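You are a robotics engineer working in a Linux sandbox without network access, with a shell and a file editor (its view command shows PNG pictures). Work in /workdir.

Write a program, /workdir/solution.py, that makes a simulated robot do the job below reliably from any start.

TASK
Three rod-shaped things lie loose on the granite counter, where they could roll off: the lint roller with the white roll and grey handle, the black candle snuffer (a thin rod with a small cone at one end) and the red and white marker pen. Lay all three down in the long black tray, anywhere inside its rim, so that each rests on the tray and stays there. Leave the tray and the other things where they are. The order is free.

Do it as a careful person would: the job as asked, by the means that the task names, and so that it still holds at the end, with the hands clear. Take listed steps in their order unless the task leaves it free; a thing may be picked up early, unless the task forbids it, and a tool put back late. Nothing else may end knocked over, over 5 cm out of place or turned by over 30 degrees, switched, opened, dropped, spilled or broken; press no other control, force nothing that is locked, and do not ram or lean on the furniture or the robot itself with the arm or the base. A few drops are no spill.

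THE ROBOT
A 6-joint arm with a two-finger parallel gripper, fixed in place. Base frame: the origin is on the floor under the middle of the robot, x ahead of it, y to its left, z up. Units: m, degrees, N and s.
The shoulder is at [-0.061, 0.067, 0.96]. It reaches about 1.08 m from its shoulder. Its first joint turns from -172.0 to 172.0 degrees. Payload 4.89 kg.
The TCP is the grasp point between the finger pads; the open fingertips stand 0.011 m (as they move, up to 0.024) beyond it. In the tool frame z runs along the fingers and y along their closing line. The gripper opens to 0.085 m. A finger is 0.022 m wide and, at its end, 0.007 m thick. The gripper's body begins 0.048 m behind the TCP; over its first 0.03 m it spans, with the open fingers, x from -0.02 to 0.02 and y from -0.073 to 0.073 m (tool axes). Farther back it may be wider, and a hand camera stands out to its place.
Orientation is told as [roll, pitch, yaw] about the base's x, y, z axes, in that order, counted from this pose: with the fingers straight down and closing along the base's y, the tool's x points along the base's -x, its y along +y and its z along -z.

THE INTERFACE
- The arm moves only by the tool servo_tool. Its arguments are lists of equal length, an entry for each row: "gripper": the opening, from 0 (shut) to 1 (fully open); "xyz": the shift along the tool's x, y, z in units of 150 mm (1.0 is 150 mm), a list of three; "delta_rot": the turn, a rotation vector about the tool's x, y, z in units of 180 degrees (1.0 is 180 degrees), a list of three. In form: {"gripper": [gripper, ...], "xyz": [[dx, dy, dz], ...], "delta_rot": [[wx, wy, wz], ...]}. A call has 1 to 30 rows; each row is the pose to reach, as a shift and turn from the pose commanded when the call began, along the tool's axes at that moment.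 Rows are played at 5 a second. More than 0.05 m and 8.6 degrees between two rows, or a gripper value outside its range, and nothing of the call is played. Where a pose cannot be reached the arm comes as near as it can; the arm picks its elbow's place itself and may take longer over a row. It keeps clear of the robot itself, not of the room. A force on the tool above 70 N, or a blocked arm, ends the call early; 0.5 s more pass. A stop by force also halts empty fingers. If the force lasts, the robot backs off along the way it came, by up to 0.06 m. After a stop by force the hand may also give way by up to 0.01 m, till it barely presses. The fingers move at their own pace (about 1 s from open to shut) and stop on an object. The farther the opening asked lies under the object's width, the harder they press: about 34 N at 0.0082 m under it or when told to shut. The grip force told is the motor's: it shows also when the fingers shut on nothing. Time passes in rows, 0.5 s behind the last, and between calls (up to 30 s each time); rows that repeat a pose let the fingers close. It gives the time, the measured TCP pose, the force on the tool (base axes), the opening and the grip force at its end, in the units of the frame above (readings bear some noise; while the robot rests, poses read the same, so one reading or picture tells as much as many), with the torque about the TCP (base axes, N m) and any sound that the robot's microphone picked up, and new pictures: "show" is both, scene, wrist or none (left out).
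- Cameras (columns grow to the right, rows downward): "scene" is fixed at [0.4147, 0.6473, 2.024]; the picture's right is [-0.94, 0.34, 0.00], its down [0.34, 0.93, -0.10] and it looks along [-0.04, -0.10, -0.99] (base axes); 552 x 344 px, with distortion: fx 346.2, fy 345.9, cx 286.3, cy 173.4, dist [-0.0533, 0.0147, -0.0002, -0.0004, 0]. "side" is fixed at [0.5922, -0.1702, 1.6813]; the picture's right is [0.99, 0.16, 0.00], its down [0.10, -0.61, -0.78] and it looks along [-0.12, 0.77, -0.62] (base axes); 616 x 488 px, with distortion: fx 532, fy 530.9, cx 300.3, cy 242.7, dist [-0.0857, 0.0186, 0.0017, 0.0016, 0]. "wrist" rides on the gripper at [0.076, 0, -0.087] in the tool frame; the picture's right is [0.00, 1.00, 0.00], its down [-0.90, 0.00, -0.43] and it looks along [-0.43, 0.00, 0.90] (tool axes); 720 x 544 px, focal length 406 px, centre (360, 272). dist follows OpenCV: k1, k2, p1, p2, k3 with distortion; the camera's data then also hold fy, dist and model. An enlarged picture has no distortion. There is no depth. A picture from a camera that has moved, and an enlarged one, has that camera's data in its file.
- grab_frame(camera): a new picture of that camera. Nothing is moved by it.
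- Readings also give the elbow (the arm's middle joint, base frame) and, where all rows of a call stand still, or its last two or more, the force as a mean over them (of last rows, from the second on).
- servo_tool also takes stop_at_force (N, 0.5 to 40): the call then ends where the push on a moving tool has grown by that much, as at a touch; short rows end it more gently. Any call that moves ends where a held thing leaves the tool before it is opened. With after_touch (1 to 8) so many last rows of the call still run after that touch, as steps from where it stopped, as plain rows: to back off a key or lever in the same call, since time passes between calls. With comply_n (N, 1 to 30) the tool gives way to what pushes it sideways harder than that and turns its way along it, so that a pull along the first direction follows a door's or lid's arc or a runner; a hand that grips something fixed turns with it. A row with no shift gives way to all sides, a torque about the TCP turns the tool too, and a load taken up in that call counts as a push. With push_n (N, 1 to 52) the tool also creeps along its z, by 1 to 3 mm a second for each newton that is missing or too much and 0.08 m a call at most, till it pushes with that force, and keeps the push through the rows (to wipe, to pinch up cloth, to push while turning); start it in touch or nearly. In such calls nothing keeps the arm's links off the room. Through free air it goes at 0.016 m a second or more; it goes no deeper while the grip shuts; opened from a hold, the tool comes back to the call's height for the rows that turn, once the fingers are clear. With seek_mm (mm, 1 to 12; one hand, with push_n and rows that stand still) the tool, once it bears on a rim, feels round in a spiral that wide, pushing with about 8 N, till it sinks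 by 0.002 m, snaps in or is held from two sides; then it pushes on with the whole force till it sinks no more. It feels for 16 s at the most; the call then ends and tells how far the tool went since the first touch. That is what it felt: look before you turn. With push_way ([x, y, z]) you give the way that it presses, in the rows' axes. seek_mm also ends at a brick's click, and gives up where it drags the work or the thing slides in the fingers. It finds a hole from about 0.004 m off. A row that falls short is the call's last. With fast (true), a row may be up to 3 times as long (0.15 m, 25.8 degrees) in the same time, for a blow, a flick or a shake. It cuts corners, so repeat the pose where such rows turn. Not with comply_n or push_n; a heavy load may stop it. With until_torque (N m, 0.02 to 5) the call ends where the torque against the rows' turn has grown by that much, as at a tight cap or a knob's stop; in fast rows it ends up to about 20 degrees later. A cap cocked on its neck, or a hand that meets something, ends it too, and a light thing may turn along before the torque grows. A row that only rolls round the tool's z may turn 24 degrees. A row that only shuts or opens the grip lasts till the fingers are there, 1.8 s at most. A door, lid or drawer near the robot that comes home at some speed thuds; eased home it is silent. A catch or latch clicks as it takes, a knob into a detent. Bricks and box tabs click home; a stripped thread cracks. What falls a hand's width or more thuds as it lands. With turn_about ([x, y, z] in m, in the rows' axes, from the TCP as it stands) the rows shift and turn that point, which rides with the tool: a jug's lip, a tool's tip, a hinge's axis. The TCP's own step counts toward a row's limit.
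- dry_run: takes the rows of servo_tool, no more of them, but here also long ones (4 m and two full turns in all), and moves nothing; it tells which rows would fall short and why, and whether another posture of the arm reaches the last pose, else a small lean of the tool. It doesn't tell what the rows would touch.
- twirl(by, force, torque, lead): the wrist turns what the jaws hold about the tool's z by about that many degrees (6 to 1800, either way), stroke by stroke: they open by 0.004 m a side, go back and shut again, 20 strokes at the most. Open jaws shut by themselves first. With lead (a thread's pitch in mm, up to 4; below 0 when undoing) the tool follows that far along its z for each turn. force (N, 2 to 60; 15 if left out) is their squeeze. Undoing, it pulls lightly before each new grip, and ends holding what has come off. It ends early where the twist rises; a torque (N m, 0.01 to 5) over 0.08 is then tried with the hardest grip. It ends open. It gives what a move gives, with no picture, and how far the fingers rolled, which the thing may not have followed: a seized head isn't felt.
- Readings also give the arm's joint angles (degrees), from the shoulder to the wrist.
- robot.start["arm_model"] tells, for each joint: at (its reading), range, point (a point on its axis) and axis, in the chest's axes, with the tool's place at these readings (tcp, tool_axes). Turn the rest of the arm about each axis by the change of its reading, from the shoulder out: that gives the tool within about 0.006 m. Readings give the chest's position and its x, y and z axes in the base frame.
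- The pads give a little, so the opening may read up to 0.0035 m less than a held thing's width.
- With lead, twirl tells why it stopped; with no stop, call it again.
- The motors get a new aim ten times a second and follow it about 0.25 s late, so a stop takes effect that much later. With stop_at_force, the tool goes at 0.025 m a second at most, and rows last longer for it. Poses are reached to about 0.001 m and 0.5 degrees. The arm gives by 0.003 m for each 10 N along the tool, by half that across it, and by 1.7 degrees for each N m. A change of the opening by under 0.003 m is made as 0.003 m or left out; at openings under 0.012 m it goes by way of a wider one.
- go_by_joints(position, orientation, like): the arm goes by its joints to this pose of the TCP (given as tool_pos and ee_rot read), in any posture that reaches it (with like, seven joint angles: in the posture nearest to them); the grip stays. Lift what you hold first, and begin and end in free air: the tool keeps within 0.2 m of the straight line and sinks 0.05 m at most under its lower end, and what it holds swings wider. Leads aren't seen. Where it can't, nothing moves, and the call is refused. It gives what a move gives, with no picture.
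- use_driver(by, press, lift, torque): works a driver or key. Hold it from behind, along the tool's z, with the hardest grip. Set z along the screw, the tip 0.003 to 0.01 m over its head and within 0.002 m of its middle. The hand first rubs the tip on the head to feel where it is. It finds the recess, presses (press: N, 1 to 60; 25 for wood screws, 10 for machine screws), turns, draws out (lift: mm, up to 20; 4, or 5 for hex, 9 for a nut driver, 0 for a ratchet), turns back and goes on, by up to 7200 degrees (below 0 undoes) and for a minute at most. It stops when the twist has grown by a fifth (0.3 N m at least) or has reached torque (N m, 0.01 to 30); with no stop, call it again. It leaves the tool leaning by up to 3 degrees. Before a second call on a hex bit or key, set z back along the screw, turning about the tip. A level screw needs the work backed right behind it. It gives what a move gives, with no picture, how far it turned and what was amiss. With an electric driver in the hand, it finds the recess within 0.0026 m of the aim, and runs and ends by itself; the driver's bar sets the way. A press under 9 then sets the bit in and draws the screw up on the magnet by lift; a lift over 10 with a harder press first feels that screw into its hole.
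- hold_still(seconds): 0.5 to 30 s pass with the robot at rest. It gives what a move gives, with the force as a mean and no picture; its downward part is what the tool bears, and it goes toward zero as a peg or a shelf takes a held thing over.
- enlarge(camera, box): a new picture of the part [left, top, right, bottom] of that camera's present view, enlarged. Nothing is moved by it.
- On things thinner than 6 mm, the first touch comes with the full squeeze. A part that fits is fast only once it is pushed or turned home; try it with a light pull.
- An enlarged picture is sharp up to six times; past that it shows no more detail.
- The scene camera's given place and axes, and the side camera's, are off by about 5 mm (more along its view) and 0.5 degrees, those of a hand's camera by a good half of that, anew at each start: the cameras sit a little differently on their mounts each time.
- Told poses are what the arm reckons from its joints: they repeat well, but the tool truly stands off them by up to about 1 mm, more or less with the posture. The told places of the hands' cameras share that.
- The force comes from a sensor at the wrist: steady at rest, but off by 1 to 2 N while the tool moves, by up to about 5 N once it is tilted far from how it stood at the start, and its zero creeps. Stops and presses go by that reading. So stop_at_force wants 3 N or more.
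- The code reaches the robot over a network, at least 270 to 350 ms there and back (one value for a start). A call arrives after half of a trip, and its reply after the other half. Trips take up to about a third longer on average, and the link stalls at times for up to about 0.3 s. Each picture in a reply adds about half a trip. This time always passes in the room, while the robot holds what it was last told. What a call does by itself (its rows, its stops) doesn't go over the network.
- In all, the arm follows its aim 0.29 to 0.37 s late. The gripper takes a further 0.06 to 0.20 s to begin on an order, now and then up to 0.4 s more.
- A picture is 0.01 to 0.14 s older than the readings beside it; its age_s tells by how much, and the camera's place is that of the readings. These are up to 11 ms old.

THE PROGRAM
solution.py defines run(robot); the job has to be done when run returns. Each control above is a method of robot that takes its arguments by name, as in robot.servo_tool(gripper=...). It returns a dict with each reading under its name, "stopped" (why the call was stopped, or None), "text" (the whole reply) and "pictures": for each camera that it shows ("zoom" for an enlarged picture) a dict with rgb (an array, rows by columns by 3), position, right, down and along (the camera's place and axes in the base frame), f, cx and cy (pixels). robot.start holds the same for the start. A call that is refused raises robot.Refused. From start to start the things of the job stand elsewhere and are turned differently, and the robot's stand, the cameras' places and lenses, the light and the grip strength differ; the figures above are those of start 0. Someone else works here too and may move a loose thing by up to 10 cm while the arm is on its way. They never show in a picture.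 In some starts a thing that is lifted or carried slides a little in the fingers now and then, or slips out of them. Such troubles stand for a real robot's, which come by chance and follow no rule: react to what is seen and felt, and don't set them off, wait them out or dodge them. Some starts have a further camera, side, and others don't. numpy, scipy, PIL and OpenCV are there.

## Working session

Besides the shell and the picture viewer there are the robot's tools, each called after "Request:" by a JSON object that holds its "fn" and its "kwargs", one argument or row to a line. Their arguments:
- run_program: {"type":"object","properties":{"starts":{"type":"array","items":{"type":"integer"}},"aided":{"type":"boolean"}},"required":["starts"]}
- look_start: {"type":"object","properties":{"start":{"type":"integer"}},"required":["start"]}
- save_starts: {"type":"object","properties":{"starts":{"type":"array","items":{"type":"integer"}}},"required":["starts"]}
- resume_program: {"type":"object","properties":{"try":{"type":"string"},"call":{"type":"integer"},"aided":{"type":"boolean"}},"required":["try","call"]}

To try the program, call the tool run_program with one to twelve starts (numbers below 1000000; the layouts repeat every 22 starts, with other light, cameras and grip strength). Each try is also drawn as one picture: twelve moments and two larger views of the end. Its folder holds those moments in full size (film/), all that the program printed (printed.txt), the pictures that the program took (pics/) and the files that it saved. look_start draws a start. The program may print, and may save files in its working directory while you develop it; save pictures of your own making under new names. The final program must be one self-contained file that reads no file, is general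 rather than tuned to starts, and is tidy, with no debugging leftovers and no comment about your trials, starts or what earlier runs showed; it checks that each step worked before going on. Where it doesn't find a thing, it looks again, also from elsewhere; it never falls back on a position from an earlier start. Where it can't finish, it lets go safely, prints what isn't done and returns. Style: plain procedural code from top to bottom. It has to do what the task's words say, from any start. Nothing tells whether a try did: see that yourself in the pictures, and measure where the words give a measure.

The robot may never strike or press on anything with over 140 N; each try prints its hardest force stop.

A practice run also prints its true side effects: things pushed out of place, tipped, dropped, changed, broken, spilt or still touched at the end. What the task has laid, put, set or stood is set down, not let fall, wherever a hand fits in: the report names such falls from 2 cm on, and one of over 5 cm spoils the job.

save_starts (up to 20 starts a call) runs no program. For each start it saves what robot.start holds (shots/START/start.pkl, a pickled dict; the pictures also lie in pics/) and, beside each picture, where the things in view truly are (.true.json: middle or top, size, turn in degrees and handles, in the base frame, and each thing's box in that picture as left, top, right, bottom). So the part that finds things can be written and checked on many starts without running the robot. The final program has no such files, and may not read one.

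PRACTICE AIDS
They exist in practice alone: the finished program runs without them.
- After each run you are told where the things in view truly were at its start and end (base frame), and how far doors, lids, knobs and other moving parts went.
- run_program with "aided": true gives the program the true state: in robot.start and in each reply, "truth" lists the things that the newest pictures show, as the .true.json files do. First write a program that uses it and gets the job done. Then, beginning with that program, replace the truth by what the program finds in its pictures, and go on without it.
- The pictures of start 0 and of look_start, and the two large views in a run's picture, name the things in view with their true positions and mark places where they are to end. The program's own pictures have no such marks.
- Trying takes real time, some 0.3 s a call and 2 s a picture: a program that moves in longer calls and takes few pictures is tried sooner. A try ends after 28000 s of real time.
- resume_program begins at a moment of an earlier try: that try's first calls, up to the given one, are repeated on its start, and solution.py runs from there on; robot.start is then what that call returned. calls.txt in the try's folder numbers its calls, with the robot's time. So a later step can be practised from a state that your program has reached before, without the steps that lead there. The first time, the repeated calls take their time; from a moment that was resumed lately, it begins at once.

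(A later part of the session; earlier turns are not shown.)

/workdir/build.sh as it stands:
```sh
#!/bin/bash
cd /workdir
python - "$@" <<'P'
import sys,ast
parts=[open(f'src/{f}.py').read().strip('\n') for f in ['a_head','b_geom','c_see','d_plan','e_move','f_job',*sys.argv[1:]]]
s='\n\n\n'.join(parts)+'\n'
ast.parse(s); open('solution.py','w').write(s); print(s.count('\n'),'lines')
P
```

Request:
{"fn": "run_program", "kwargs": {
  "starts": [64,65,66,67,68,69,70,71,72,73,74,75]
}}

```text
start 64: the program ran to its end; ended at 300 s after 171 calls; force stops 0; side effects: none; picture: runs/018_start64/film.png
truly, at the start (base frame, m): candle snuffer middle [0.372, 0.745, 0.956], turned -45.0 degrees; black tray top [0.723, 0.409, 0.938], turned -45.0 degrees; lint roller middle [0.515, 0.758, 0.96], turned -45.0 degrees; marker pen middle [0.53, 0.578, 0.943], turned 23.0 degrees
truly, at the end (base frame, m): candle snuffer middle [0.789, 0.385, 0.96], turned -48.0 degrees; black tray top [0.723, 0.409, 0.938], turned -45.0 degrees; lint roller middle [0.68, 0.452, 0.964], turned 137.0 degrees; marker pen middle [0.782, 0.323, 0.947], turned -39.0 degrees; long black tray middle [0.723, 0.409, 0.945], turned -45.0 degrees; pottery penguin middle [0.779, 0.491, 0.994], turned -75.0 degrees
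The marker pen lies in the tray.
The candle snuffer lies in the tray.
The lint roller lies in the tray.

start 65: the program ran to its end; ended at 337 s after 178 calls; force stops 0; side effects: none; picture: runs/018_start65/film.png
truly, at the start (base frame, m): candle snuffer middle [0.356, 0.761, 0.956], turned -45.0 degrees; black tray top [0.707, 0.424, 0.938], turned -45.0 degrees; lint roller middle [0.499, 0.774, 0.96], turned -45.0 degrees; marker pen middle [0.513, 0.612, 0.943], turned 26.0 degrees
truly, at the end (base frame, m): candle snuffer middle [0.729, 0.361, 0.96], turned -42.0 degrees; black tray top [0.707, 0.424, 0.938], turned -45.0 degrees; lint roller middle [0.669, 0.468, 0.964], turned 132.0 degrees; marker pen middle [0.796, 0.365, 0.947], turned 129.0 degrees; long black tray middle [0.707, 0.424, 0.945], turned -45.0 degrees; pottery penguin middle [0.763, 0.506, 0.994], turned -75.0 degrees
The marker pen lies in the tray.
The candle snuffer lies in the tray.
The lint roller lies in the tray.

start 66: the program ran to its end; ended at 279 s after 160 calls; force stops 0; side effects: none; picture: runs/018_start66/film.png
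truly, at the start (base frame, m): candle snuffer middle [0.349, 0.839, 0.956], turned -45.0 degrees; black tray top [0.7, 0.502, 0.938], turned -45.0 degrees; lint roller middle [0.492, 0.851, 0.96], turned -45.0 degrees; marker pen middle [0.472, 0.718, 0.943], turned -171.0 degrees
truly, at the end (base frame, m): candle snuffer middle [0.768, 0.478, 0.96], turned -48.0 degrees; black tray top [0.7, 0.502, 0.938], turned -45.0 degrees; lint roller middle [0.661, 0.545, 0.964], turned 138.0 degrees; marker pen middle [0.764, 0.415, 0.947], turned 141.0 degrees; long black tray middle [0.7, 0.502, 0.945], turned -45.0 degrees; pottery penguin middle [0.756, 0.584, 0.994], turned -75.0 degrees
The marker pen lies in the tray.
The candle snuffer lies in the tray.
The lint roller lies in the tray.

start 67: the program ran to its end; ended at 307 s after 169 calls; force stops 0; side effects: none; picture: runs/018_start67/film.png
truly, at the start (base frame, m): candle snuffer middle [0.371, 0.675, 0.956], turned -45.0 degrees; black tray top [0.722, 0.339, 0.938], turned -45.0 degrees; lint roller middle [0.548, 0.726, 0.96], turned 153.0 degrees; marker pen middle [0.508, 0.553, 0.943], turned 3.0 degrees; cookie tin lid middle [0.361, 0.77, 1.155], turned -45.0 degrees; tall cookie tin middle [0.361, 0.77, 1.048], turned -45.0 degrees
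truly, at the end (base frame, m): candle snuffer middle [0.788, 0.319, 0.96], turned -48.0 degrees; black tray top [0.722, 0.339, 0.938], turned -45.0 degrees; lint roller middle [0.683, 0.379, 0.964], turned 138.0 degrees; marker pen middle [0.784, 0.252, 0.947], turned -39.0 degrees; long black tray middle [0.722, 0.339, 0.945], turned -45.0 degrees; pottery penguin middle [0.778, 0.421, 0.994], turned -75.0 degrees
The marker pen lies in the tray.
The candle snuffer lies in the tray.
The lint roller lies in the tray.

start 68: the program ran to its end; ended at 274 s after 157 calls; force stops 0; side effects: none; picture: runs/018_start68/film.png
truly, at the start (base frame, m): candle snuffer middle [0.381, 0.666, 0.956], turned -45.0 degrees; black tray top [0.732, 0.329, 0.938], turned -45.0 degrees; lint roller middle [0.524, 0.678, 0.96], turned -45.0 degrees; marker pen middle [0.566, 0.523, 0.943], turned 45.0 degrees; cookie tin lid middle [0.371, 0.76, 1.155], turned -45.0 degrees
truly, at the end (base frame, m): candle snuffer middle [0.799, 0.307, 0.96], turned -48.0 degrees; black tray top [0.732, 0.329, 0.938], turned -45.0 degrees; lint roller middle [0.693, 0.373, 0.964], turned 138.0 degrees; marker pen middle [0.793, 0.243, 0.947], turned -39.0 degrees; long black tray middle [0.732, 0.329, 0.945], turned -45.0 degrees; pottery penguin middle [0.788, 0.411, 0.994], turned -75.0 degrees
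The marker pen lies in the tray.
The candle snuffer lies in the tray.
The lint roller lies in the tray.

start 69: the program ran to its end; ended at 219 s after 126 calls; force stops 0; side effects: none; picture: runs/018_start69/film.png
truly, at the start (base frame, m): candle snuffer middle [0.382, 0.695, 0.956], turned 129.0 degrees; black tray top [0.643, 0.605, 0.938], turned -138.0 degrees; lint roller middle [0.541, 0.835, 0.96], turned -136.0 degrees; marker pen middle [0.554, 0.684, 0.943], turned -113.0 degrees; long black tray middle [0.643, 0.605, 0.945], turned -138.0 degrees; pottery penguin middle [0.751, 0.518, 0.994], turned -75.0 degrees
truly, at the end (base frame, m): candle snuffer middle [0.669, 0.67, 0.96], turned 39.0 degrees; black tray top [0.643, 0.605, 0.938], turned -138.0 degrees; lint roller middle [0.598, 0.568, 0.964], turned -135.0 degrees; marker pen middle [0.732, 0.664, 0.947], turned -132.0 degrees; pottery penguin middle [0.751, 0.518, 0.994], turned -75.0 degrees; long black tray middle [0.643, 0.605, 0.945], turned -138.0 degrees
The marker pen lies in the tray.
The candle snuffer lies in the tray.
The lint roller lies in the tray.

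start 70: the program ran to its end; ended at 276 s after 154 calls; force stops 0; side effects: none; picture: runs/018_start70/film.png
truly, at the start (base frame, m): candle snuffer middle [0.378, 0.767, 0.956], turned -40.0 degrees; black tray top [0.754, 0.449, 0.938], turned -45.0 degrees; lint roller middle [0.546, 0.798, 0.96], turned -45.0 degrees; marker pen middle [0.516, 0.625, 0.943], turned 125.0 degrees
truly, at the end (base frame, m): candle snuffer middle [0.821, 0.425, 0.96], turned -48.0 degrees; black tray top [0.754, 0.449, 0.938], turned -45.0 degrees; lint roller middle [0.715, 0.492, 0.964], turned 138.0 degrees; marker pen middle [0.818, 0.364, 0.947], turned 141.0 degrees; long black tray middle [0.754, 0.449, 0.945], turned -45.0 degrees; pottery penguin middle [0.809, 0.531, 0.994], turned -75.0 degrees
The marker pen lies in the tray.
The candle snuffer lies in the tray.
The lint roller lies in the tray.

start 71: the program ran to its end; ended at 365 s after 197 calls; force stops 0; side effects: none; picture: runs/018_start71/film.png
truly, at the start (base frame, m): candle snuffer middle [0.282, 0.765, 0.956], turned -45.0 degrees; black tray top [0.633, 0.428, 0.938], turned -45.0 degrees; lint roller middle [0.472, 0.777, 0.96], turned -112.0 degrees; marker pen middle [0.5, 0.646, 0.943], turned 58.0 degrees
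truly, at the end (base frame, m): candle snuffer middle [0.658, 0.362, 0.96], turned -42.0 degrees; black tray top [0.633, 0.428, 0.938], turned -45.0 degrees; lint roller middle [0.589, 0.469, 0.964], turned 132.0 degrees; marker pen middle [0.72, 0.37, 0.947], turned 129.0 degrees; long black tray middle [0.633, 0.428, 0.945], turned -45.0 degrees; pottery penguin middle [0.688, 0.511, 0.994], turned -75.0 degrees
The marker pen lies in the tray.
The candle snuffer lies in the tray.
The lint roller lies in the tray.

start 72: the program ran to its end; ended at 274 s after 159 calls; force stops 0; side effects: none; picture: runs/018_start72/film.png
truly, at the start (base frame, m): candle snuffer middle [0.413, 0.599, 0.956], turned 143.0 degrees; black tray top [0.729, 0.332, 0.938], turned -45.0 degrees; lint roller middle [0.581, 0.671, 0.96], turned -149.0 degrees; marker pen middle [0.563, 0.526, 0.943], turned 45.0 degrees
truly, at the end (base frame, m): candle snuffer middle [0.796, 0.309, 0.96], turned -48.0 degrees; black tray top [0.729, 0.332, 0.938], turned -45.0 degrees; lint roller middle [0.688, 0.374, 0.964], turned 138.0 degrees; marker pen middle [0.791, 0.245, 0.947], turned -39.0 degrees; long black tray middle [0.729, 0.332, 0.945], turned -45.0 degrees; pottery penguin middle [0.784, 0.415, 0.994], turned -75.0 degrees
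The marker pen lies in the tray.
The candle snuffer lies in the tray.
The lint roller lies in the tray.

start 73: the program ran to its end; ended at 237 s after 139 calls; force stops 0; side effects: none; picture: runs/018_start73/film.png
truly, at the start (base frame, m): candle snuffer middle [0.387, 0.73, 0.956], turned -45.0 degrees; black tray top [0.738, 0.393, 0.938], turned -45.0 degrees; lint roller middle [0.511, 0.728, 0.96], turned 127.0 degrees; marker pen middle [0.522, 0.578, 0.943], turned 132.0 degrees; long black tray middle [0.738, 0.393, 0.945], turned -45.0 degrees; pottery penguin middle [0.794, 0.476, 0.994], turned -75.0 degrees
truly, at the end (base frame, m): candle snuffer middle [0.764, 0.327, 0.96], turned -42.0 degrees; black tray top [0.738, 0.393, 0.938], turned -45.0 degrees; lint roller middle [0.695, 0.432, 0.964], turned 132.0 degrees; marker pen middle [0.827, 0.334, 0.947], turned 129.0 degrees; long black tray middle [0.738, 0.393, 0.945], turned -45.0 degrees; pottery penguin middle [0.794, 0.476, 0.994], turned -75.0 degrees
The marker pen lies in the tray.
The candle snuffer lies in the tray.
The lint roller lies in the tray.

start 74: the program ran to its end; ended at 264 s after 145 calls; force stops 0; side effects: none; picture: runs/018_start74/film.png
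truly, at the start (base frame, m): candle snuffer middle [0.353, 0.693, 0.956], turned -45.0 degrees; black tray top [0.704, 0.356, 0.938], turned -45.0 degrees; lint roller middle [0.525, 0.737, 0.96], turned 174.0 degrees; marker pen middle [0.503, 0.559, 0.943], turned -27.0 degrees; cookie tin lid middle [0.344, 0.788, 1.155], turned -45.0 degrees; tall cookie tin middle [0.344, 0.788, 1.048], turned -45.0 degrees
truly, at the end (base frame, m): candle snuffer middle [0.77, 0.335, 0.96], turned -48.0 degrees; black tray top [0.704, 0.356, 0.938], turned -45.0 degrees; lint roller middle [0.666, 0.4, 0.964], turned 138.0 degrees; marker pen middle [0.765, 0.271, 0.947], turned -39.0 degrees; long black tray middle [0.704, 0.356, 0.945], turned -45.0 degrees; pottery penguin middle [0.761, 0.438, 0.994], turned -75.0 degrees
The marker pen lies in the tray.
The candle snuffer lies in the tray.
The lint roller lies in the tray.

start 75: the program ran to its end; ended at 382 s after 197 calls; force stops 0; side effects: none; picture: runs/018_start75/film.png
truly, at the start (base frame, m): candle snuffer middle [0.36, 0.687, 0.956], turned -45.0 degrees; black tray top [0.711, 0.35, 0.938], turned -45.0 degrees; lint roller middle [0.519, 0.627, 0.96], turned 46.0 degrees; marker pen middle [0.575, 0.577, 0.943], turned 26.0 degrees
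truly, at the end (base frame, m): candle snuffer middle [0.778, 0.327, 0.96], turned -48.0 degrees; black tray top [0.711, 0.35, 0.938], turned -45.0 degrees; lint roller middle [0.672, 0.39, 0.964], turned 138.0 degrees; marker pen middle [0.773, 0.265, 0.948], turned -39.0 degrees; long black tray middle [0.711, 0.35, 0.945], turned -45.0 degrees; pottery penguin middle [0.767, 0.432, 0.994], turned -75.0 degrees
The marker pen lies in the tray.
The candle snuffer lies in the tray.
The lint roller lies in the tray.
```

```bash
cd /workdir; python summ.py 018 | cut -c1-200
```

```text
== runs/018_start64
  [103.0] unchanged candle snuffer -> False pic 24 cook 0.22/0.24 peng 0.20/0.20 tray 0.20/0.20 mark 0.20/0.20 cand 0.08/0.28 
 [109.9] take  -> False 
   surveys 3 min scores {'cook': 0.48, 'peng': 0.39, 'tray': 0.6, 'mark': 0.74, 'cand': 0.62, 'lint': 0.75} margins 0.04 0.10
== runs/018_start65
  [42.9] unchanged marker pen -> False pic 6 cook 0.20/0.20 peng 0.20/0.20 tray 0.24/0.27 mark 0.05/0.34 
 [50.3] take  -> False 
   surveys 3 min scores {'cook': 0.53, 'peng': 0.42, 'tray': 0.64, 'mark': 0.69, 'cand': 0.63, 'lint': 0.7} margins 0.05 0.13
== runs/018_start66
   surveys 2 min scores {'cook': 0.45, 'peng': 0.43, 'tray': 0.61, 'mark': 0.67, 'cand': 0.65, 'lint': 0.71} margins 0.05 0.09
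== runs/018_start67
      stopped: stopped in row 5: the held thing left the tool; the commande [-0.6, -1.3, 5.5] short by [-0.0002 -0.0004 -0.0045]
   set down off by 0.0046   [285.3] unchanged lint roller 
   surveys 3 min scores {'cook': 0.52, 'peng': 0.4, 'tray': 0.66, 'mark': 0.75, 'cand': 0.65, 'lint': 0.64} margins 0.07 0.06
== runs/018_start68
   surveys 2 min scores {'cook': 0.52, 'peng': 0.37, 'tray': 0.57, 'mark': 0.62, 'cand': 0.59, 'lint': 0.66} margins 0.02 0.06
== runs/018_start69
   surveys 2 min scores {'cook': 0.56, 'peng': 0.41, 'tray': 0.65, 'mark': 0.71, 'cand': 0.61, 'lint': 0.56} margins 0.06 0.09
== runs/018_start70
   surveys 2 min scores {'cook': 0.45, 'peng': 0.37, 'tray': 0.61, 'mark': 0.69, 'cand': 0.6, 'lint': 0.7} margins 0.02 0.09
== runs/018_start71
      stopped: stopped in row 5: the held thing left the tool; the commande [-0.2, -0.7, 0.2] short by [ 0.0005 -0.0004 -0.0001]
  [235.3] unchanged lint roller -> False pic 56 cook 0.20/0.20 peng 0.20/0.20 tray 0.20/0.23 mark 0.20/0.20 cand 0.20/0.20 lint 0.05/0.23 
 [241.9] take  -> False 
   surveys 4 min scores {'cook': 0.49, 'peng': 0.39, 'tray': 0.63, 'mark': 0.7, 'cand': 0.58, 'lint': 0.56} margins 0.04 0.06
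== runs/018_start72
   surveys 2 min scores {'cook': 0.54, 'peng': 0.4, 'tray': 0.64, 'mark': 0.73, 'cand': 0.61, 'lint': 0.62} margins 0.05 0.07
== runs/018_start73
  [215.6] unchanged lint roller -> False pic 58 cook 0.20/0.21 peng 0.28/0.33 tray 0.38/0.41 mark 0.20/0.24 cand 0.33/0.35 lint 0.32/0.51 
   surveys 2 min scores {'cook': 0.54, 'peng': 0.38, 'tray': 0.63, 'mark': 0.71, 'cand': 0.6, 'lint': 0.72} margins 0.03 0.10
== runs/018_start74
   surveys 2 min scores {'cook': 0.56, 'peng': 0.41, 'tray': 0.64, 'mark': 0.76, 'cand': 0.66, 'lint': 0.68} margins 0.04 0.08
== runs/018_start75
      stopped: stopped in row 9: the held thing left the tool; the commande [0.0, 0.1, 1.2] short by [ 0.0002  0.0005 -0.0028]
  [88.4] lower  -> False 
  [137.2] unchanged marker pen -> False pic 30 cook 0.20/0.20 peng 0.20/0.22 tray 0.34/0.31 mark 0.06/0.33 
 [144.5] take  -> False 
   set down off by 0.0085   [359.1] unchanged lint roller 
   surveys 4 min scores {'cook': 0.44, 'peng': 0.42, 'tray': 0.66, 'mark': 0.78, 'cand': 0.65, 'lint': 0.77} margins 0.04 0.09
```

```bash
cd /workdir && ./build.sh && wc -l solution.py && grep -n "open(\|pickle\|say(" solution.py; python -c "import solution; print('ok')"; head -80 solution.py
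```

```text
1146 lines
1146 solution.py
ok
"""Lay the lint roller, the candle snuffer and the marker pen in the long black tray.

Lengths are in metres and angles in radians, in the base frame.
The place of a thing is (x, y, z, yaw, tilt, roll about its length).
The pose of the hand is (x, y, z, yaw, roll, pitch): the fingers start straight down and are
turned about the vertical, then about the line across the jaws, then about their closing line.
A grip is (spot along the thing, yaw of the hand against the thing, roll, pitch, set-back of the
TCP behind the thing's axis).
"""
import itertools

import cv2
import numpy as np
from scipy.optimize import least_squares
from scipy.spatial.transform import Rotation

DEG = np.pi / 180

# ---------------------------------------------------------------- sizes

# The robot.
FINGERS_DOWN = np.diag([-1.0, 1.0, -1.0])
FULL_GAP = 0.085
SHOULDER = np.array([0.06, 0.0, 0.96])
UPPER_ARM, FOREARM, WRIST_LINK, WRIST_SIDE, ARM_SIDE, HAND_LENGTH = 0.425, 0.392, 0.1, 0.127, 0.134, 0.242

# The height of the counter; the tray's heights above it, and its half lengths and half widths.
COUNTER_Z = 0.934
TRAY_FLOOR = 0.004
TRAY_RIM = 0.022
TRAY_OUTER = np.array([0.2, 0.06])
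TRAY_INNER = np.array([0.193, 0.053])

# The counter's frame lies on its front edge, in the middle of the bay under the shelf; y runs to the back.
SLAB, BAY, POST, SIDE_WALL = 0.028, 0.271, 0.043, 0.584
SHELF_FRONT, SHELF_TOP, BACK_WALL = 0.204, 0.378, 0.509
# The room that the furniture takes up, as boxes (x0, x1, y0, y1, z0, z1) in that frame.
FURNITURE = [(-1.0, 1.0, 0.0, 0.6, -0.9, -0.015),
             (-1.0, 1.0, SHELF_FRONT, 0.6, 0.335, 1.2),
             (-1.0, -BAY, SHELF_FRONT, 0.6, 0.0, 1.2),
             (BAY, BAY + 0.06, SHELF_FRONT, 0.6, 0.0, 1.2),
             (BAY, 1.0, SHELF_FRONT, 0.6, 0.3, 1.2),
             (SIDE_WALL - 0.07, 1.0, SHELF_FRONT, 0.6, 0.0, 1.2),
             (-1.0, 1.0, BACK_WALL, 0.6, 0.0, 1.2),
             (SIDE_WALL, 1.0, -0.27, 0.6, -0.9, 1.2),
             (-1.0, -0.455, 0.02, 0.6, 0.0, 1.2)]

# The round parts of each thing: the colour, then the outline as points (along, height, radius).
PARTS = {
    "marker pen": [("red", (-0.0675, 0.0, 0.0086), (-0.06, 0.0, 0.0086)),
                   ("pale", (-0.06, 0.0, 0.0089), (0.018, 0.0, 0.0089)),
                   ("red", (0.018, 0.0, 0.0091), (0.066, 0.0, 0.0096))],
    "lint roller": [("pale", (-0.107, 0.0, 0.011), (-0.075, 0.0, 0.0163), (-0.019, 0.0, 0.0112), (0.008, 0.0, 0.0144)),
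                    ("pale", (0.008, 0.0, 0.0264), (0.1083, 0.0, 0.0264))],
    "candle snuffer": [("dark", (-0.111, 0.001, 0.0055), (-0.059, 0.0, 0.0057)),
                       ("dark", (-0.059, 0.0, 0.002), (0.064, 0.0, 0.002), (0.092, -0.0055, 0.002)),
                       ("dark", (0.092, -0.01, 0.0045), (0.0895, -0.0215, 0.013), (0.084, -0.0464, 0.0164))],
    "cookie tin": [("red", (0.0, 0.001, 0.037), (0.0, 0.012, 0.037)),
                   ("green", (0.0, 0.012, 0.037), (0.0, 0.183, 0.038)),
                   ("red", (0.0, 0.183, 0.038), (0.0, 0.231, 0.04))],
    "penguin": [("glaze", (0.0, 0.014, 0.026), (0.0, 0.042, 0.033), (0.0, 0.079, 0.021)),
                ("red", (0.0, 0.081, 0.022), (0.0, 0.085, 0.022)),
                ("glaze", (0.0, 0.094, 0.02), (0.0, 0.105, 0.02))],
}
RODS = ["marker pen", "candle snuffer", "lint roller"]
ROUND = ["marker pen", "lint roller"]
# The room that a standing thing takes up, as cylinders (radius, bottom, top).
STANDING = {"cookie tin": [(0.039, 0.0, 0.19), (0.042, 0.19, 0.231)],
            "penguin": [(0.038, 0.0, 0.07), (0.03, 0.07, 0.121)]}
# The ways in which a rod rests on level ground: (height of its origin, tilt, roll).
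RESTS = {"marker pen": [(0.009, 0.0, 0.0)],
         "lint roller": [(0.0255, 0.0, 0.0)],
         "candle snuffer": [(0.028, -12.6 * DEG, 0.0), (0.005, 0.0, 110 * DEG), (0.005, 0.0, -110 * DEG)]}

# Middle and spread of (log green, log red/green, log green/blue), counted from the granite's.
GRANITE = np.array([3.95, 0.44, 0.58])
COLOURS = {"granite": ((0.1, 0.0, 0.0), (0.33, 0.1, 0.15)),
           "wood": ((0.85, 0.09, 0.24), (0.33, 0.1, 0.2)),
           "pale": ((1.1, -0.33, -0.47), (0.45, 0.13, 0.16)),
           "glaze": ((0.05, -0.3, -0.42), (0.35, 0.12, 0.15)),
```

```bash
cd /workdir && sed -n 80,620p solution.py
```

```text
           "glaze": ((0.05, -0.3, -0.42), (0.35, 0.12, 0.15)),
           "black": ((-0.6, -0.1, -0.22), (0.35, 0.17, 0.22)),
           "red": ((0.0, 0.65, -0.38), (0.55, 0.25, 0.25)),
           "green": ((0.0, -0.55, 0.0), (0.45, 0.15, 0.2))}
CHANNELS = [*COLOURS, "dark", "edge"]
EDGE = CHANNELS.index("edge")
# What a feature that no picture shows adds to a likeness.
UNSEEN = 0.2
# The likeness from which a thing counts as found, and from which no further search is needed.
FOUND = {"counter": 0.33, "tray": 0.4, "cookie tin": 0.22, "penguin": 0.25,
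         "marker pen": 0.36, "lint roller": 0.36, "candle snuffer": 0.42}
SURE = 0.55
# The steps of a fit: (how blurred the pictures are, how many places are kept).
STAGES = [(0.008, 40), (0.004, 20), (0.002, 6), (0.001, 2)]

# The least and the most that a held rod may slide and turn in the fingers, along and about the tool's axes.
SLIDES = np.array([(-0.012, -0.001, -0.004, 0, -45 * DEG, -6 * DEG), (0.012, 0.001, 0.024, 0, 45 * DEG, 6 * DEG)])

# The spots along each rod where it may be held, the best first.
SPOTS = {"marker pen": [0.0, -0.018, 0.018, -0.036, 0.036],
         "lint roller": [0.03, 0.05, 0.07, -0.02, -0.045],
         "candle snuffer": [0.015, 0.035, -0.01, -0.035, -0.075]}

ROLLS = np.arange(-42, 43, 7) * DEG
PITCHES = np.arange(-40, 41, 10) * DEG

TIP_CLEARANCE = 0.0015  # between the fingertips and the ground when they grip
LEAST_ROOM = 0.002  # between the robot and anything that it is not to touch
AMPLE_ROOM = 0.015
HOVER = 0.09  # how far behind a grip its approach begins
CARRY_HEIGHTS = (0.04, 0.05, 0.068, 0.095, 0.135)  # of a carried rod's underside above the counter
LEG = 0.045  # how far a rod is carried between two looks at it
SAG = 0.015  # how far a held rod may hang too low before it is put down and taken anew
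NO_WAY = 50.0  # the cost of what cannot be done
ROUNDS = 15  # how often the counter is surveyed anew at the most

# Poses of the hand to look from, in the counter's frame: (x, y, height, yaw, pitch), angles in degrees.
LOOKOUTS = [(0.12, -0.03, 0.28, 0, -20), (-0.14, -0.03, 0.28, 0, -20), (0.02, -0.01, 0.27, -55, -10),
            (0.16, -0.01, 0.27, 55, -10), (0.35, -0.01, 0.26, 0, -10)]
FURTHER_LOOKOUTS = [(0.3, 0.02, 0.2, -35, 0), (0.1, 0.1, 0.2, 0, -25), (-0.1, 0.0, 0.28, 45, -20),
                    (-0.26, -0.06, 0.27, 10, -15)]
# The yaws and pitches from which to look at one thing more closely.
CLOSER_LOOKS = [(80, -10), (30, 10), (0, -30), (-30, 10), (-80, -10)]


# ---------------------------------------------------------------- geometry


def wrap(angle):
    return (angle + np.pi) % (2 * np.pi) - np.pi


def unit(vectors):
    return vectors / np.maximum(np.linalg.norm(vectors, axis=-1, keepdims=True), 1e-9)


def axes_of(places):
    return Rotation.from_euler("ZYX", places[..., 3:]).as_matrix()


def turned(places, vectors):
    """Vectors (m, 3) of a thing's own frame, in the base frame for the place or each of the places."""
    return np.asarray(vectors, float) @ axes_of(places).swapaxes(-1, -2)


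def placed(places, points):
    return places[..., None, :3] + turned(places, points)


def local(place, points):
    return (points - place[:3]) @ axes_of(place)


def tool_axes(poses):
    return Rotation.from_euler("ZXY", poses[..., 3:]).as_matrix() @ FINGERS_DOWN


def backed_off(poses, distance):
    moved = np.array(poses)
    moved[..., :3] -= distance * tool_axes(poses)[..., 2]
    return moved


def raised(poses, height):
    return poses + np.array([0, 0, height, 0, 0, 0])


def carried(place, pose, later):
    """Where the hand has a thing at a later pose, if at this pose it holds it at this place."""
    turn = tool_axes(later) @ tool_axes(pose).T
    angles = Rotation.from_matrix(turn @ axes_of(place)).as_euler("ZYX")
    return np.r_[later[:3] + turn @ (place[:3] - pose[:3]), angles]


def pieces_of(*parts):
    """The straight pieces of the parts, as (start, end, start radius, end radius) in the thing's frame."""
    return [(np.array([start[0], 0, start[1]]), np.array([end[0], 0, end[1]]), start[2], end[2])
            for _, *outline in parts for start, end in zip(outline, outline[1:])]


def balls_of(name):
    """Rows (x, y, z, radius) that fill the thing, in its own frame."""
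    rows = []
    for start, end, first, last in pieces_of(*PARTS[name]):
        length = np.linalg.norm(end - start)
        inset = min(0.6 * min(first, last) / length, 0.5)
        for share in np.linspace(inset, 1 - min(0.6 * last / length, 0.5), int(length / 0.016) + 2):
            rows.append([*(start + share * (end - start)), first + share * (last - first)])
    return np.array(rows)


def underside(name, place):
    """The height of the rod's lowest point."""
    balls = balls_of(name)
    return (placed(place, balls[:, :3])[:, 2] - balls[:, 3]).min()


def axis_at(name, spot):
    """The point on the rod's axis at this spot, the axis' direction and the radius there."""
    for start, end, first, last in pieces_of(*PARTS[name]):
        if spot <= end[0]:
            share = (spot - start[0]) / (end[0] - start[0])
            return start + share * (end - start), unit(end - start), first + share * (last - first)


def spread_over(frame, xs, ys, yaws, rest=(0, 0, 0)):
    """Places at all these coordinates and yaws of the frame, resting on it in this way."""
    x, y, yaw = np.reshape(np.meshgrid(xs, ys, yaws), (3, -1))
    return np.c_[placed(frame, np.c_[x, y, 0 * x + rest[0]]), frame[3] + yaw, np.tile(rest[1:], (len(x), 1))]


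def nearest_rest(name, place):
    return min(RESTS[name], key=lambda rest: abs(wrap(rest[2] - place[5])))


def ground_under(world, places):
    """The height of the counter or of the tray's floor under each of the places."""
    over_tray = "tray" in world and (abs(local(world["tray"], places[..., :3])[..., :2]) < TRAY_OUTER).all(-1)
    return COUNTER_Z + TRAY_FLOOR * over_tray


def lies_in_tray(world, name):
    """Whether the rod rests on the tray's floor, all of it inside the rim."""
    if name not in world or "tray" not in world:
        return False
    place, balls = world[name], balls_of(name)
    height, tilt, _ = nearest_rest(name, place)
    inside = abs(local(world["tray"], placed(place, balls[:, :3]))[:, :2]) + 0.5 * balls[:, 3:] < TRAY_INNER
    return inside.all() and place[2] - height < COUNTER_Z + TRAY_FLOOR + 0.005 and abs(place[4] - tilt) < 4 * DEG


# ---------------------------------------------------------------- room to move
# An obstacle is an upright prism: (x, y, yaw, half length, half width, rounding, bottom, top).


def box_prisms(place, boxes):
    rows = []
    for x0, x1, y0, y1, z0, z1 in boxes:
        x, y, z = placed(place, [[(x0 + x1) / 2, (y0 + y1) / 2, 0]])[0]
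        rows.append([x, y, place[3], (x1 - x0) / 2, (y1 - y0) / 2, 0, z + z0, z + z1])
    return rows


def prisms_of(name, place):
    if name == "counter":
        return box_prisms(place, FURNITURE)
    if name == "tray":
        (a, b), (c, d) = TRAY_OUTER, TRAY_INNER
        walls = [(-a, a, d, b), (-a, a, -b, -d), (c, a, -b, b), (-a, -c, -b, b)]
        corners = [(*sorted([i * (c - 0.005), i * a]), *sorted([j * (d - 0.005), j * b]))
                   for i in (-1, 1) for j in (-1, 1)]
        return box_prisms(place, [(*wall, 0, TRAY_RIM) for wall in walls + corners])
    if name in STANDING:
        return [[*place[:2], 0, 0, 0, radius, COUNTER_Z + bottom, COUNTER_Z + top]
                for radius, bottom, top in STANDING[name]]
    rows = []
    for start, end, first, last in pieces_of(*PARTS[name]):
        (x0, y0, z0), (x1, y1, z1) = placed(place, [start, end])
        radius, length = max(first, last), np.hypot(x1 - x0, y1 - y0)
        if length > abs(z1 - z0):
            shape = [length / 2, radius, 0, COUNTER_Z, max(z0, z1) + radius]
        else:
            shape = [0, 0, radius, COUNTER_Z, max(z0, z1) + first]
        rows.append([(x0 + x1) / 2, (y0 + y1) / 2, np.arctan2(y1 - y0, x1 - x0), *shape])
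    return rows


def obstacles(world, without=()):
    return [row for name, place in world.items() if name not in without for row in prisms_of(name, place)]


def room(balls, prisms):
    """The least distance between the balls (n, m, 4) and the prisms, for each of the n cases."""
    x, y, z, radius = np.moveaxis(balls.astype(np.float32), -1, 0).copy()
    least = np.full(x.shape, 1.0, np.float32)
    for px, py, yaw, length, width, rounding, bottom, top in np.array(prisms, np.float32):
        cos, sin = np.cos(yaw), np.sin(yaw)
        along = np.maximum(abs((x - px) * cos + (y - py) * sin) - length, 0)
        across = np.maximum(abs((y - py) * cos - (x - px) * sin) - width, 0)
        flat = np.maximum(np.sqrt(along ** 2 + across ** 2) - rounding, 0)
        high = np.maximum(np.maximum(bottom - z, z - top), 0)
        np.minimum(least, flat ** 2 + high ** 2, out=least)
    return (np.sqrt(least) - radius).min(-1)


def tip_depth(gap):
    """How far the fingertips stand beyond the TCP at this opening."""
    return 0.024 - 0.013 * ((gap - 0.009) / 0.076) ** 2


def tip_drop(poses, gap):
    """How far the lowest corner of the fingertips lies under the TCP."""
    x, y, z = tool_axes(poses)[..., 2, :].T
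    return 0.011 * abs(x) + (gap / 2 + 0.007) * abs(y) - tip_depth(gap) * z


def finger_balls(gap):
    """Rows (x, y, z, radius) that cover the fingers, in the tool frame."""
    finger = [(0.007, 0.0035, 0.004, 0.0045), (0.0055, 0.006, 0.015, 0.007),
              (0.004, 0.008, 0.03, 0.009), (0.004, 0.016, 0.05, 0.017)]
    return np.array([[i * x, j * (gap / 2 + out), tip_depth(gap) - back, radius]
                     for x, out, back, radius in finger for i in (-1, 1) for j in (-1, 1)])


def hand_balls(gap):
    """Rows (x, y, z, radius) that cover the knuckles, the palm, the camera and the wrist."""
    knuckle = 0.032 + 0.5 * gap / 2
    return np.array([[0, knuckle, -0.055, 0.024], [0, -knuckle, -0.055, 0.024],
                     [0, 0.046, -0.085, 0.026], [0, -0.046, -0.085, 0.026], [0, 0, -0.08, 0.04],
                     [0.081, 0, -0.097, 0.032], [0.05, 0, -0.105, 0.02], [-0.04, 0, -0.11, 0.024],
                     *[[0, 0, -back, 0.05] for back in (0.115, 0.15, 0.185, 0.22, 0.25, 0.27)]])


def on_hand(poses, balls):
    centres = poses[:, None, :3] + balls[:, :3] @ tool_axes(poses).transpose(0, 2, 1)
    return np.concatenate([centres, np.broadcast_to(balls[:, 3:], (len(poses), len(balls), 1))], -1)


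def arm_at(poses):
    """Balls that cover the arm at these poses, and how well the joints stay inside their ranges."""
    axes = tool_axes(poses)
    wrist = poses[:, :3] - HAND_LENGTH * axes[..., 2]
    x, y, _ = (wrist - SHOULDER).T
    bearing = np.arctan2(y, x) - np.arcsin(np.minimum(ARM_SIDE / np.hypot(x, y), 1))
    left = np.stack([-np.sin(bearing), np.cos(bearing), 0 * bearing], -1)
    link = unit(np.cross(axes[..., 2], left))
    bend = wrist - WRIST_LINK * link
    end = bend - WRIST_SIDE * left
    span = np.linalg.norm(end - SHOULDER, axis=-1, keepdims=True)
    out = (end - SHOULDER) / span
    along = np.minimum((span ** 2 + UPPER_ARM ** 2 - FOREARM ** 2) / (2 * span), UPPER_ARM)
    elbow = SHOULDER + along * out + np.sqrt(UPPER_ARM ** 2 - along ** 2) * np.cross(out, left)
    centres = [wrist - 0.05 * link, bend, bend - 0.025 * link, bend - 0.06 * left, end, end - 0.025 * left]
    centres += [end + share * (elbow - end) for share in (0.15, 0.3, 0.5, 0.75)]
    balls = np.concatenate([np.stack(centres, 1), np.full((len(poses), len(centres), 1), 0.055)], -1)
    twist = np.arctan2((link * axes[..., 1]).sum(-1), -(link * axes[..., 0]).sum(-1))
    twist = wrap(twist - bearing + poses[:, 3]) + bearing - poses[:, 3]
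    slack = np.minimum(0.5 * (UPPER_ARM + FOREARM - 0.005 - span[:, 0]), 0.05 * (165 * DEG - abs(twist)))
    return balls, slack


def robot_room(poses, gap, prisms, load=None):
    """The room that the robot has at each pose; load holds the balls of what it carries."""
    arm, slack = arm_at(poses)
    hand = np.vstack([finger_balls(gap), hand_balls(gap)] + ([] if load is None else [load]))
    return np.minimum(room(np.concatenate([on_hand(poses, hand), arm], 1), prisms), slack)


def tightness(distance):
    """A cost that is zero with ample room and grows as the room shrinks."""
    return 4 * np.maximum(1 - distance / AMPLE_ROOM, 0) ** 2


# ---------------------------------------------------------------- seeing
# A view is a camera's place and lens with maps of its picture at several scales. The channels of a map
# are: the likelihood of each colour, the darkness, the doubled direction of the edges, and what is unhidden.
# A probe is a spot on a thing where a colour or an edge shows: (point, axis, radius, angle round the axis,
# whether the edge runs round the axis rather than along it, channel, number of its feature).


def camera_of(picture, mount=np.zeros(6)):
    """The picture's camera, corrected by the shift and turn with which it sits on its mount."""
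    axes = np.array([picture["right"], picture["down"], picture["along"]]).T
    return {"position": picture["position"] + axes @ mount[:3],
            "axes": axes @ Rotation.from_rotvec(mount[3:]).as_matrix(),
            "f": picture["f"], "centre": np.array([picture["cx"], picture["cy"]])}


def project(camera, points):
    seen = (points - camera["position"]) @ camera["axes"]
    return seen[..., :2] / np.maximum(seen[..., 2:], 0.01) * camera["f"] + camera["centre"]


def onto_counter(camera, pixels):
    rays = np.c_[(pixels - camera["centre"]) / camera["f"], np.ones(len(pixels))] @ camera["axes"].T
    return camera["position"] + rays * (COUNTER_Z - camera["position"][2]) / rays[:, 2:]


def log_colours(picture):
    rgb = np.asarray(picture["rgb"], np.float32)
    if picture.get("dist") is not None:
        lens = [np.array([[picture["f"], 0, picture["cx"]], [0, fy, picture["cy"]], [0, 0, 1]])
                for fy in (picture["fy"], picture["f"])]
        rgb = cv2.undistort(rgb, lens[0], np.array(picture["dist"]), None, lens[1])
    return np.log(cv2.GaussianBlur(rgb, (0, 0), 0.9) + 10)


def shades(logs):
    return np.stack([logs[..., 1], logs[..., 0] - logs[..., 1], logs[..., 1] - logs[..., 2]], -1)


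def hand_mask(camera, pose, gap, load, shape):
    """One where the picture is clear of the fingers and of what they hold, else zero."""
    mask, axes = np.ones(shape, np.float32), tool_axes(pose)
    finger = [(-0.001, tip_depth(gap) + 0.002), (0.011, tip_depth(gap)), (-0.001, -0.07), (0.06, -0.06)]
    bodies = [[[x, side * (gap / 2 + out), z] for x in (-0.014, 0.014) for out, z in finger] for side in (-1, 1)]
    bodies += [ball[:3] + (ball[3] + 0.01) * np.vstack([np.eye(3), -np.eye(3)]) for ball in load]
    for corners in bodies:
        cv2.fillConvexPoly(mask, cv2.convexHull(project(camera, pose[:3] + corners @ axes.T).astype(np.int32)), 0)
    return mask


def view_of(picture, mount=np.zeros(6), load=()):
    camera, logs = camera_of(picture, mount), log_colours(picture)
    shade = shades(logs) - np.float32(GRANITE)
    shade[..., 1] = np.minimum(shade[..., 1], COLOURS["red"][0][1])
    odds = np.stack([np.exp(-0.5 * (((shade - np.float32(middle)) / np.float32(spread)) ** 2).sum(-1))
                     for middle, spread in COLOURS.values()], -1)
    dx, dy = (cv2.Sobel(logs, cv2.CV_32F, *order, scale=1 / 8) for order in ((1, 0), (0, 1)))
    thin = cv2.Canny((1000 * dx).astype(np.int16), (1000 * dy).astype(np.int16), 15, 15, L2gradient=True) > 0
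    xx, xy, yy = (dx * dx).mean(-1), (dx * dy).mean(-1), (dy * dy).mean(-1)
    edges = np.stack([yy - xx, -2 * xy], -1) * (thin / (xx + yy + 0.05 ** 2))[..., None]
    clear = np.ones(thin.shape, np.float32)
    if "pose" in picture:
        clear = hand_mask(camera, picture["pose"], picture["gap"], load, thin.shape)
    around = cv2.medianBlur((40 * logs[..., 0]).astype(np.uint8), 91) / np.float32(40)
    odds /= odds.sum(-1, keepdims=True) + 0.005
    dark = np.clip((around - logs[..., 0]) / 0.3, 0, 1)
    dark += odds[..., CHANNELS.index("black")] + odds[..., CHANNELS.index("glaze")]
    level = np.dstack([odds, np.minimum(dark, 1), edges, np.ones_like(clear)]) * clear[..., None]
    maps = []
    for scale in range(5):
        maps.append(cv2.GaussianBlur(level, (0, 0), 1.0))
        maps[-1][..., EDGE:EDGE + 2] *= 2.5 * 1.6 ** scale
        maps[-1][[0, -1]], maps[-1][:, [0, -1]] = 0, 0
        level = cv2.pyrDown(level)
    return dict(camera, maps=maps)


def line_probes(start, end, shows, spacing, radii=(0, 0), angle=0):
    """Probes along a line, or along a round piece at this angle from the side that faces the camera."""
    start, end = np.array(start, float), np.array(end, float)
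    count = int(np.linalg.norm(end - start) / spacing) + 1
    shares = (np.arange(count) + 0.5) / count
    return [[*(start + share * (end - start)), *unit(end - start), radius, angle, 0, CHANNELS.index(shows)]
            for share, radius in zip(shares, np.interp(shares, (0, 1), radii))]


def ring_probes(centre, axis, radius, spacing):
    """Probes round the end of a round piece, on the side that faces the camera."""
    count = int(2.4 * radius / spacing) + 1
    return [[*centre, *axis, radius, angle, 1, EDGE] for angle in 1.2 * ((2 * np.arange(count) + 1) / count - 1)]


def counter_features(spacing):
    """The counter's front, the foot of the side wall, the front of the shelf and the two posts under it."""
    lines = [((-0.45, y, z), (SIDE_WALL, y, z), shows, 4 * spacing)
             for shows, y, z in (("edge", 0, 0), ("edge", 0, -SLAB), ("wood", -0.03, -SLAB),
                                 ("granite", 0.015, 0), ("granite", 0.1, 0))]
    lines += [((SIDE_WALL + out, 0, 0), (SIDE_WALL + out, SHELF_FRONT, 0), shows, 2 * spacing)
              for shows, out in (("granite", -0.02), ("edge", 0), ("wood", 0.02))]
    lines += [((-BAY, SHELF_FRONT, SHELF_TOP), (BAY, SHELF_FRONT, SHELF_TOP), "edge", 3 * spacing)]
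    lines += [((side * x, SHELF_FRONT, 0.05), (side * x, SHELF_FRONT, 0.45), shows, 2 * spacing)
              for side in (-1, 1) for shows, x in (("edge", BAY), ("wood", BAY + POST / 2), ("edge", BAY + POST))]
    return [line_probes(*line) for line in lines]


def rim_probes(shows, out, spacing):
    """Probes along each of the tray's four sides, this far outside its rim."""
    x, y, z = *(TRAY_OUTER + out), TRAY_RIM
    return ([line_probes((0.02 - x, side, z), (x - 0.02, side, z), shows, 2 * spacing) for side in (-y, y)]
            + [line_probes((end, 0.02 - y, z), (end, y - 0.02, z), shows, spacing) for end in (-x, x)])


def tray_features(spacing):
    """The four edges of the rim, the dark inside and the granite around."""
    bands = [[probe for side in rim_probes(shows, out, spacing) for probe in side]
             for shows, out in (("dark", -0.008), ("granite", 0.012))]
    return rim_probes("edge", -0.001, spacing) + bands


def round_features(name, spacing):
    """The sides and the colour of each round part, and the ends of all parts."""
    features, rings = [], []
    for part in PARTS[name]:
        pieces = pieces_of(part)
        for shows, angle in (("edge", 85 * DEG), (part[0], 30 * DEG)):
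            features.append([probe for start, end, *radii in pieces for side in (-1, 1)
                             for probe in line_probes(start, end, shows, spacing, radii, side * angle)])
        for piece, tip in ((pieces[0], 0), (pieces[-1], 1)):
            if piece[2 + tip] > 0.004:
                rings += ring_probes(piece[tip], unit(piece[1] - piece[0]), piece[2 + tip], spacing / 2)
    return features + [rings]


def probes_of(name, spacing):
    """The thing's probes, each with the number of the feature that it belongs to."""
    features = (counter_features(spacing) if name == "counter" else tray_features(spacing) if name == "tray"
                else round_features(name, spacing))
    return np.array([[*probe, number] for number, feature in enumerate(features) for probe in feature], np.float32)


def cross(a, b):
    return np.array([a[1] * b[2] - a[2] * b[1], a[2] * b[0] - a[0] * b[2], a[0] * b[1] - a[1] * b[0]])


def matches(probes, places, views, blur):
    """For each place and probe: how well it matches, and how well it is seen, summed over the views."""
    radius, angle, ring, channel, _ = probes[:, 6:].T
    sin, cos, edge = np.sin(angle), np.cos(angle), channel == EDGE
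    axes = axes_of(places).astype(np.float32)
    found, seen = np.zeros((2, len(places), len(probes)), np.float32)
    for view in views:
        turn = (np.float32(view["axes"].T) @ axes).swapaxes(0, 1)
        origin = np.float32((places[:, :3] - view["position"]) @ view["axes"])
        point, axis = turn @ probes[:, :3].T + origin.T[..., None], turn @ probes[:, 3:6].T
        side = cross(axis, point)
        side /= np.sqrt((side * side).sum(0) + 1e-12)
        front = cross(axis, side)
        point += radius * sin * side + radius * cos * front
        u, v, _ = cross((1 - ring) * axis + ring * cos * side - ring * sin * front, point)
        pixel = np.linalg.norm(origin, axis=1).mean() / view["f"]
        scale = int(np.clip(round(np.log2(blur / pixel)), 0, len(view["maps"]) - 1))
        maps, centre = view["maps"][scale], np.float32(view["centre"] / 2 ** scale + 0.5)
        zoom = np.float32(view["f"] / 2 ** scale) / np.maximum(point[2], 0.001)
        column, row = (np.clip(point[i] * zoom + centre[i], 0, maps.shape[1 - i] - 1).astype(np.int32) for i in (0, 1))
        at, maps = (row * maps.shape[1] + column) * maps.shape[2], maps.ravel()
        value = maps[at + channel.astype(np.int32)]
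        along = (value * (v * v - u * u) - maps[at + EDGE + 1] * 2 * u * v) / (u * u + v * v + 1e-12)
        found += np.where(edge, np.minimum(along, 1), value)
        seen += maps[at + EDGE + 2]
    return found, seen


def likeness(probes, places, views, blur):
    """How well all features match the views at each of the places: about 0 by chance and 1 at best."""
    members = np.float32(probes[:, 10:] == np.unique(probes[:, 10]))
    found, seen = (values @ members / members.sum(0) for values in matches(probes, places, views, blur))
    return np.exp(np.log(np.maximum((found + 0.3 * UNSEEN) / (seen + 0.3), -0.03) + 0.08).mean(1)) - 0.08


def best_apart(places, scores, count, apart):
    """The best of the places, no two of them nearer to each other than this."""
    order, chosen = np.argsort(-scores)[:60 * count], []
    ends = placed(places[order], [[-0.08, 0, 0], [0.08, 0, 0.03]])
    free = np.ones(len(order), bool)
    while free.any() and len(chosen) < count:
        chosen.append(free.argmax())
        free &= np.linalg.norm(ends - ends[chosen[-1]], axis=-1).max(-1) > apart
    return places[order[chosen]]


def climb(name, places, views, stages, level=True):
    """Improve the places by ever smaller random steps; gives the best one and its likeness."""
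    random = np.random.default_rng(0)
    turn = 0 if name in STANDING else 12 if name in RODS else 4
    freedom = np.array([1, 1, 0, turn, 0, 0] if level else [1, 1, 0.7, turn, 8, 0 if name in ROUND else 35])
    for blur, count in stages:
        probes = probes_of(name, 0.006 + 1.5 * blur)
        places = best_apart(places, likeness(probes, places, views, blur), count, 2 * blur)
        for size in np.repeat([1.2, 0.7, 0.35], 1 if level else 3) * blur:
            steps = size * freedom * random.normal(size=(30, 6))
            steps[0] = 0
            tries = places[:, None] + steps
            scores = likeness(probes, tries.reshape(-1, 6), views, blur).reshape(len(places), -1)
            places = tries[np.arange(len(places)), scores.argmax(1)]
    return places[scores.max(1).argmax()], scores.max()


def search(name, places, views, blur):
    """The most promising of a great many places."""
    probes = probes_of(name, 0.03)
    scores = [likeness(probes, places[i:i + 500], views, blur) for i in range(0, len(places), 500)]
    return best_apart(places, np.concatenate(scores), 40, 0.02)


def likely_places(world, name, views, rest, blur):
    """The most promising places for the thing, resting in this way anywhere on the counter or in the tray."""
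    xs, ys = np.arange(-0.42, 0.56, 0.006 + blur), np.arange(0, 0.43, 0.006 + blur)
    yaws = [0] if name in STANDING else np.arange(0, 180 if name == "tray" else 360, 7.5) * DEG
    places = spread_over(world["counter"], xs, ys, yaws, rest)
    if name in RODS:
        places[:, 2] += ground_under(world, places) - COUNTER_Z
    return search(name, places, views, blur)


def locate(world, name, views):
    """The thing's place and its likeness there. A rod may also lie toppled, or lean on something."""
    rests = RESTS.get(name, [(0, 0, 0)])
    level, level_score = climb(name, likely_places(world, name, views, rests[0], 0.004), views, STAGES[1:])
    if name not in RODS:
        return level, level_score
    fits = [climb(name, level[None], views, STAGES, level=False)]
    for lift, rest in itertools.product((0.01, 0.022, 0), rests):
        if max(score for _, score in fits) < SURE:
            places = likely_places(world, name, views, np.add(rest, (lift, 0, 0)), 0.008)
            fits.append(climb(name, places, views, STAGES, level=False))
    place, score = max(fits, key=lambda fit: fit[1])
    return (place, score) if score > level_score + 0.05 else (level, level_score)


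def outline_of(name, place, view):
    """Probes for those edges of the rod that this close view shows, each set right on its edge."""
    probes, shifts = probes_of(name, 0.003), np.linspace(-0.003, 0.003, 41)
    tries = np.repeat(probes[probes[:, 9] == EDGE, None], len(shifts), 1)
    tries[..., 6] += (1 - tries[..., 8]) * shifts / 2
    tries[..., :3] += tries[..., 8:9] * shifts[:, None] * tries[..., 3:6]
    found, _ = matches(np.vstack(tries), place[None], [view], 0.0002)
    found = found.reshape(len(tries), -1) * np.exp(-(shifts / 0.006) ** 2)
    return tries[np.arange(len(tries)), found.argmax(1)][found.max(1) > 0.3]


def slid_place(name, place, pose, outline, view):
    """The held rod's new place if the view shows that it has slid or swung in the fingers, else None."""
    random, axes, balls = np.random.default_rng(0), tool_axes(pose), balls_of(name)[:, :3]
    pivot, slides = pose[:3] + 0.012 * axes[:, 2], random.uniform(*SLIDES, (3000, 6))
    for blur, size in ((0.0024, 0.1), (0.0012, 0.05), (0.0012, 0.03), (0.0002, 0.02), (0.0002, 0.01), (0.0002, 0)):
        slides[0] = 0
        turns = Rotation.from_rotvec(slides[:, 3:] @ axes.T).as_matrix()
        places = np.c_[pivot + turns @ (place[:3] - pivot) + slides[:, :3] @ axes.T,
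                       Rotation.from_matrix(turns @ axes_of(place)).as_euler("ZYX")]
        scores = matches(outline, places, [view], blur)[0].sum(1) / max(len(outline), 40)
        near = abs(placed(places, balls) - placed(place, balls))[..., 2].max(1) < SAG
        kept = slides[np.r_[0, np.argsort(-scores)[:30], np.argsort(-scores * near)[:10]]]
        steps = size * (SLIDES[1] - SLIDES[0]) * random.normal(size=(25, 6))
        steps[0] = 0
        slides = np.clip((kept[:, None] + steps).reshape(-1, 6), *SLIDES)
    return places[scores.argmax()] if scores.max() > scores[near].max() + 0.11 else None


def granite_pairs(pictures, counter):
```

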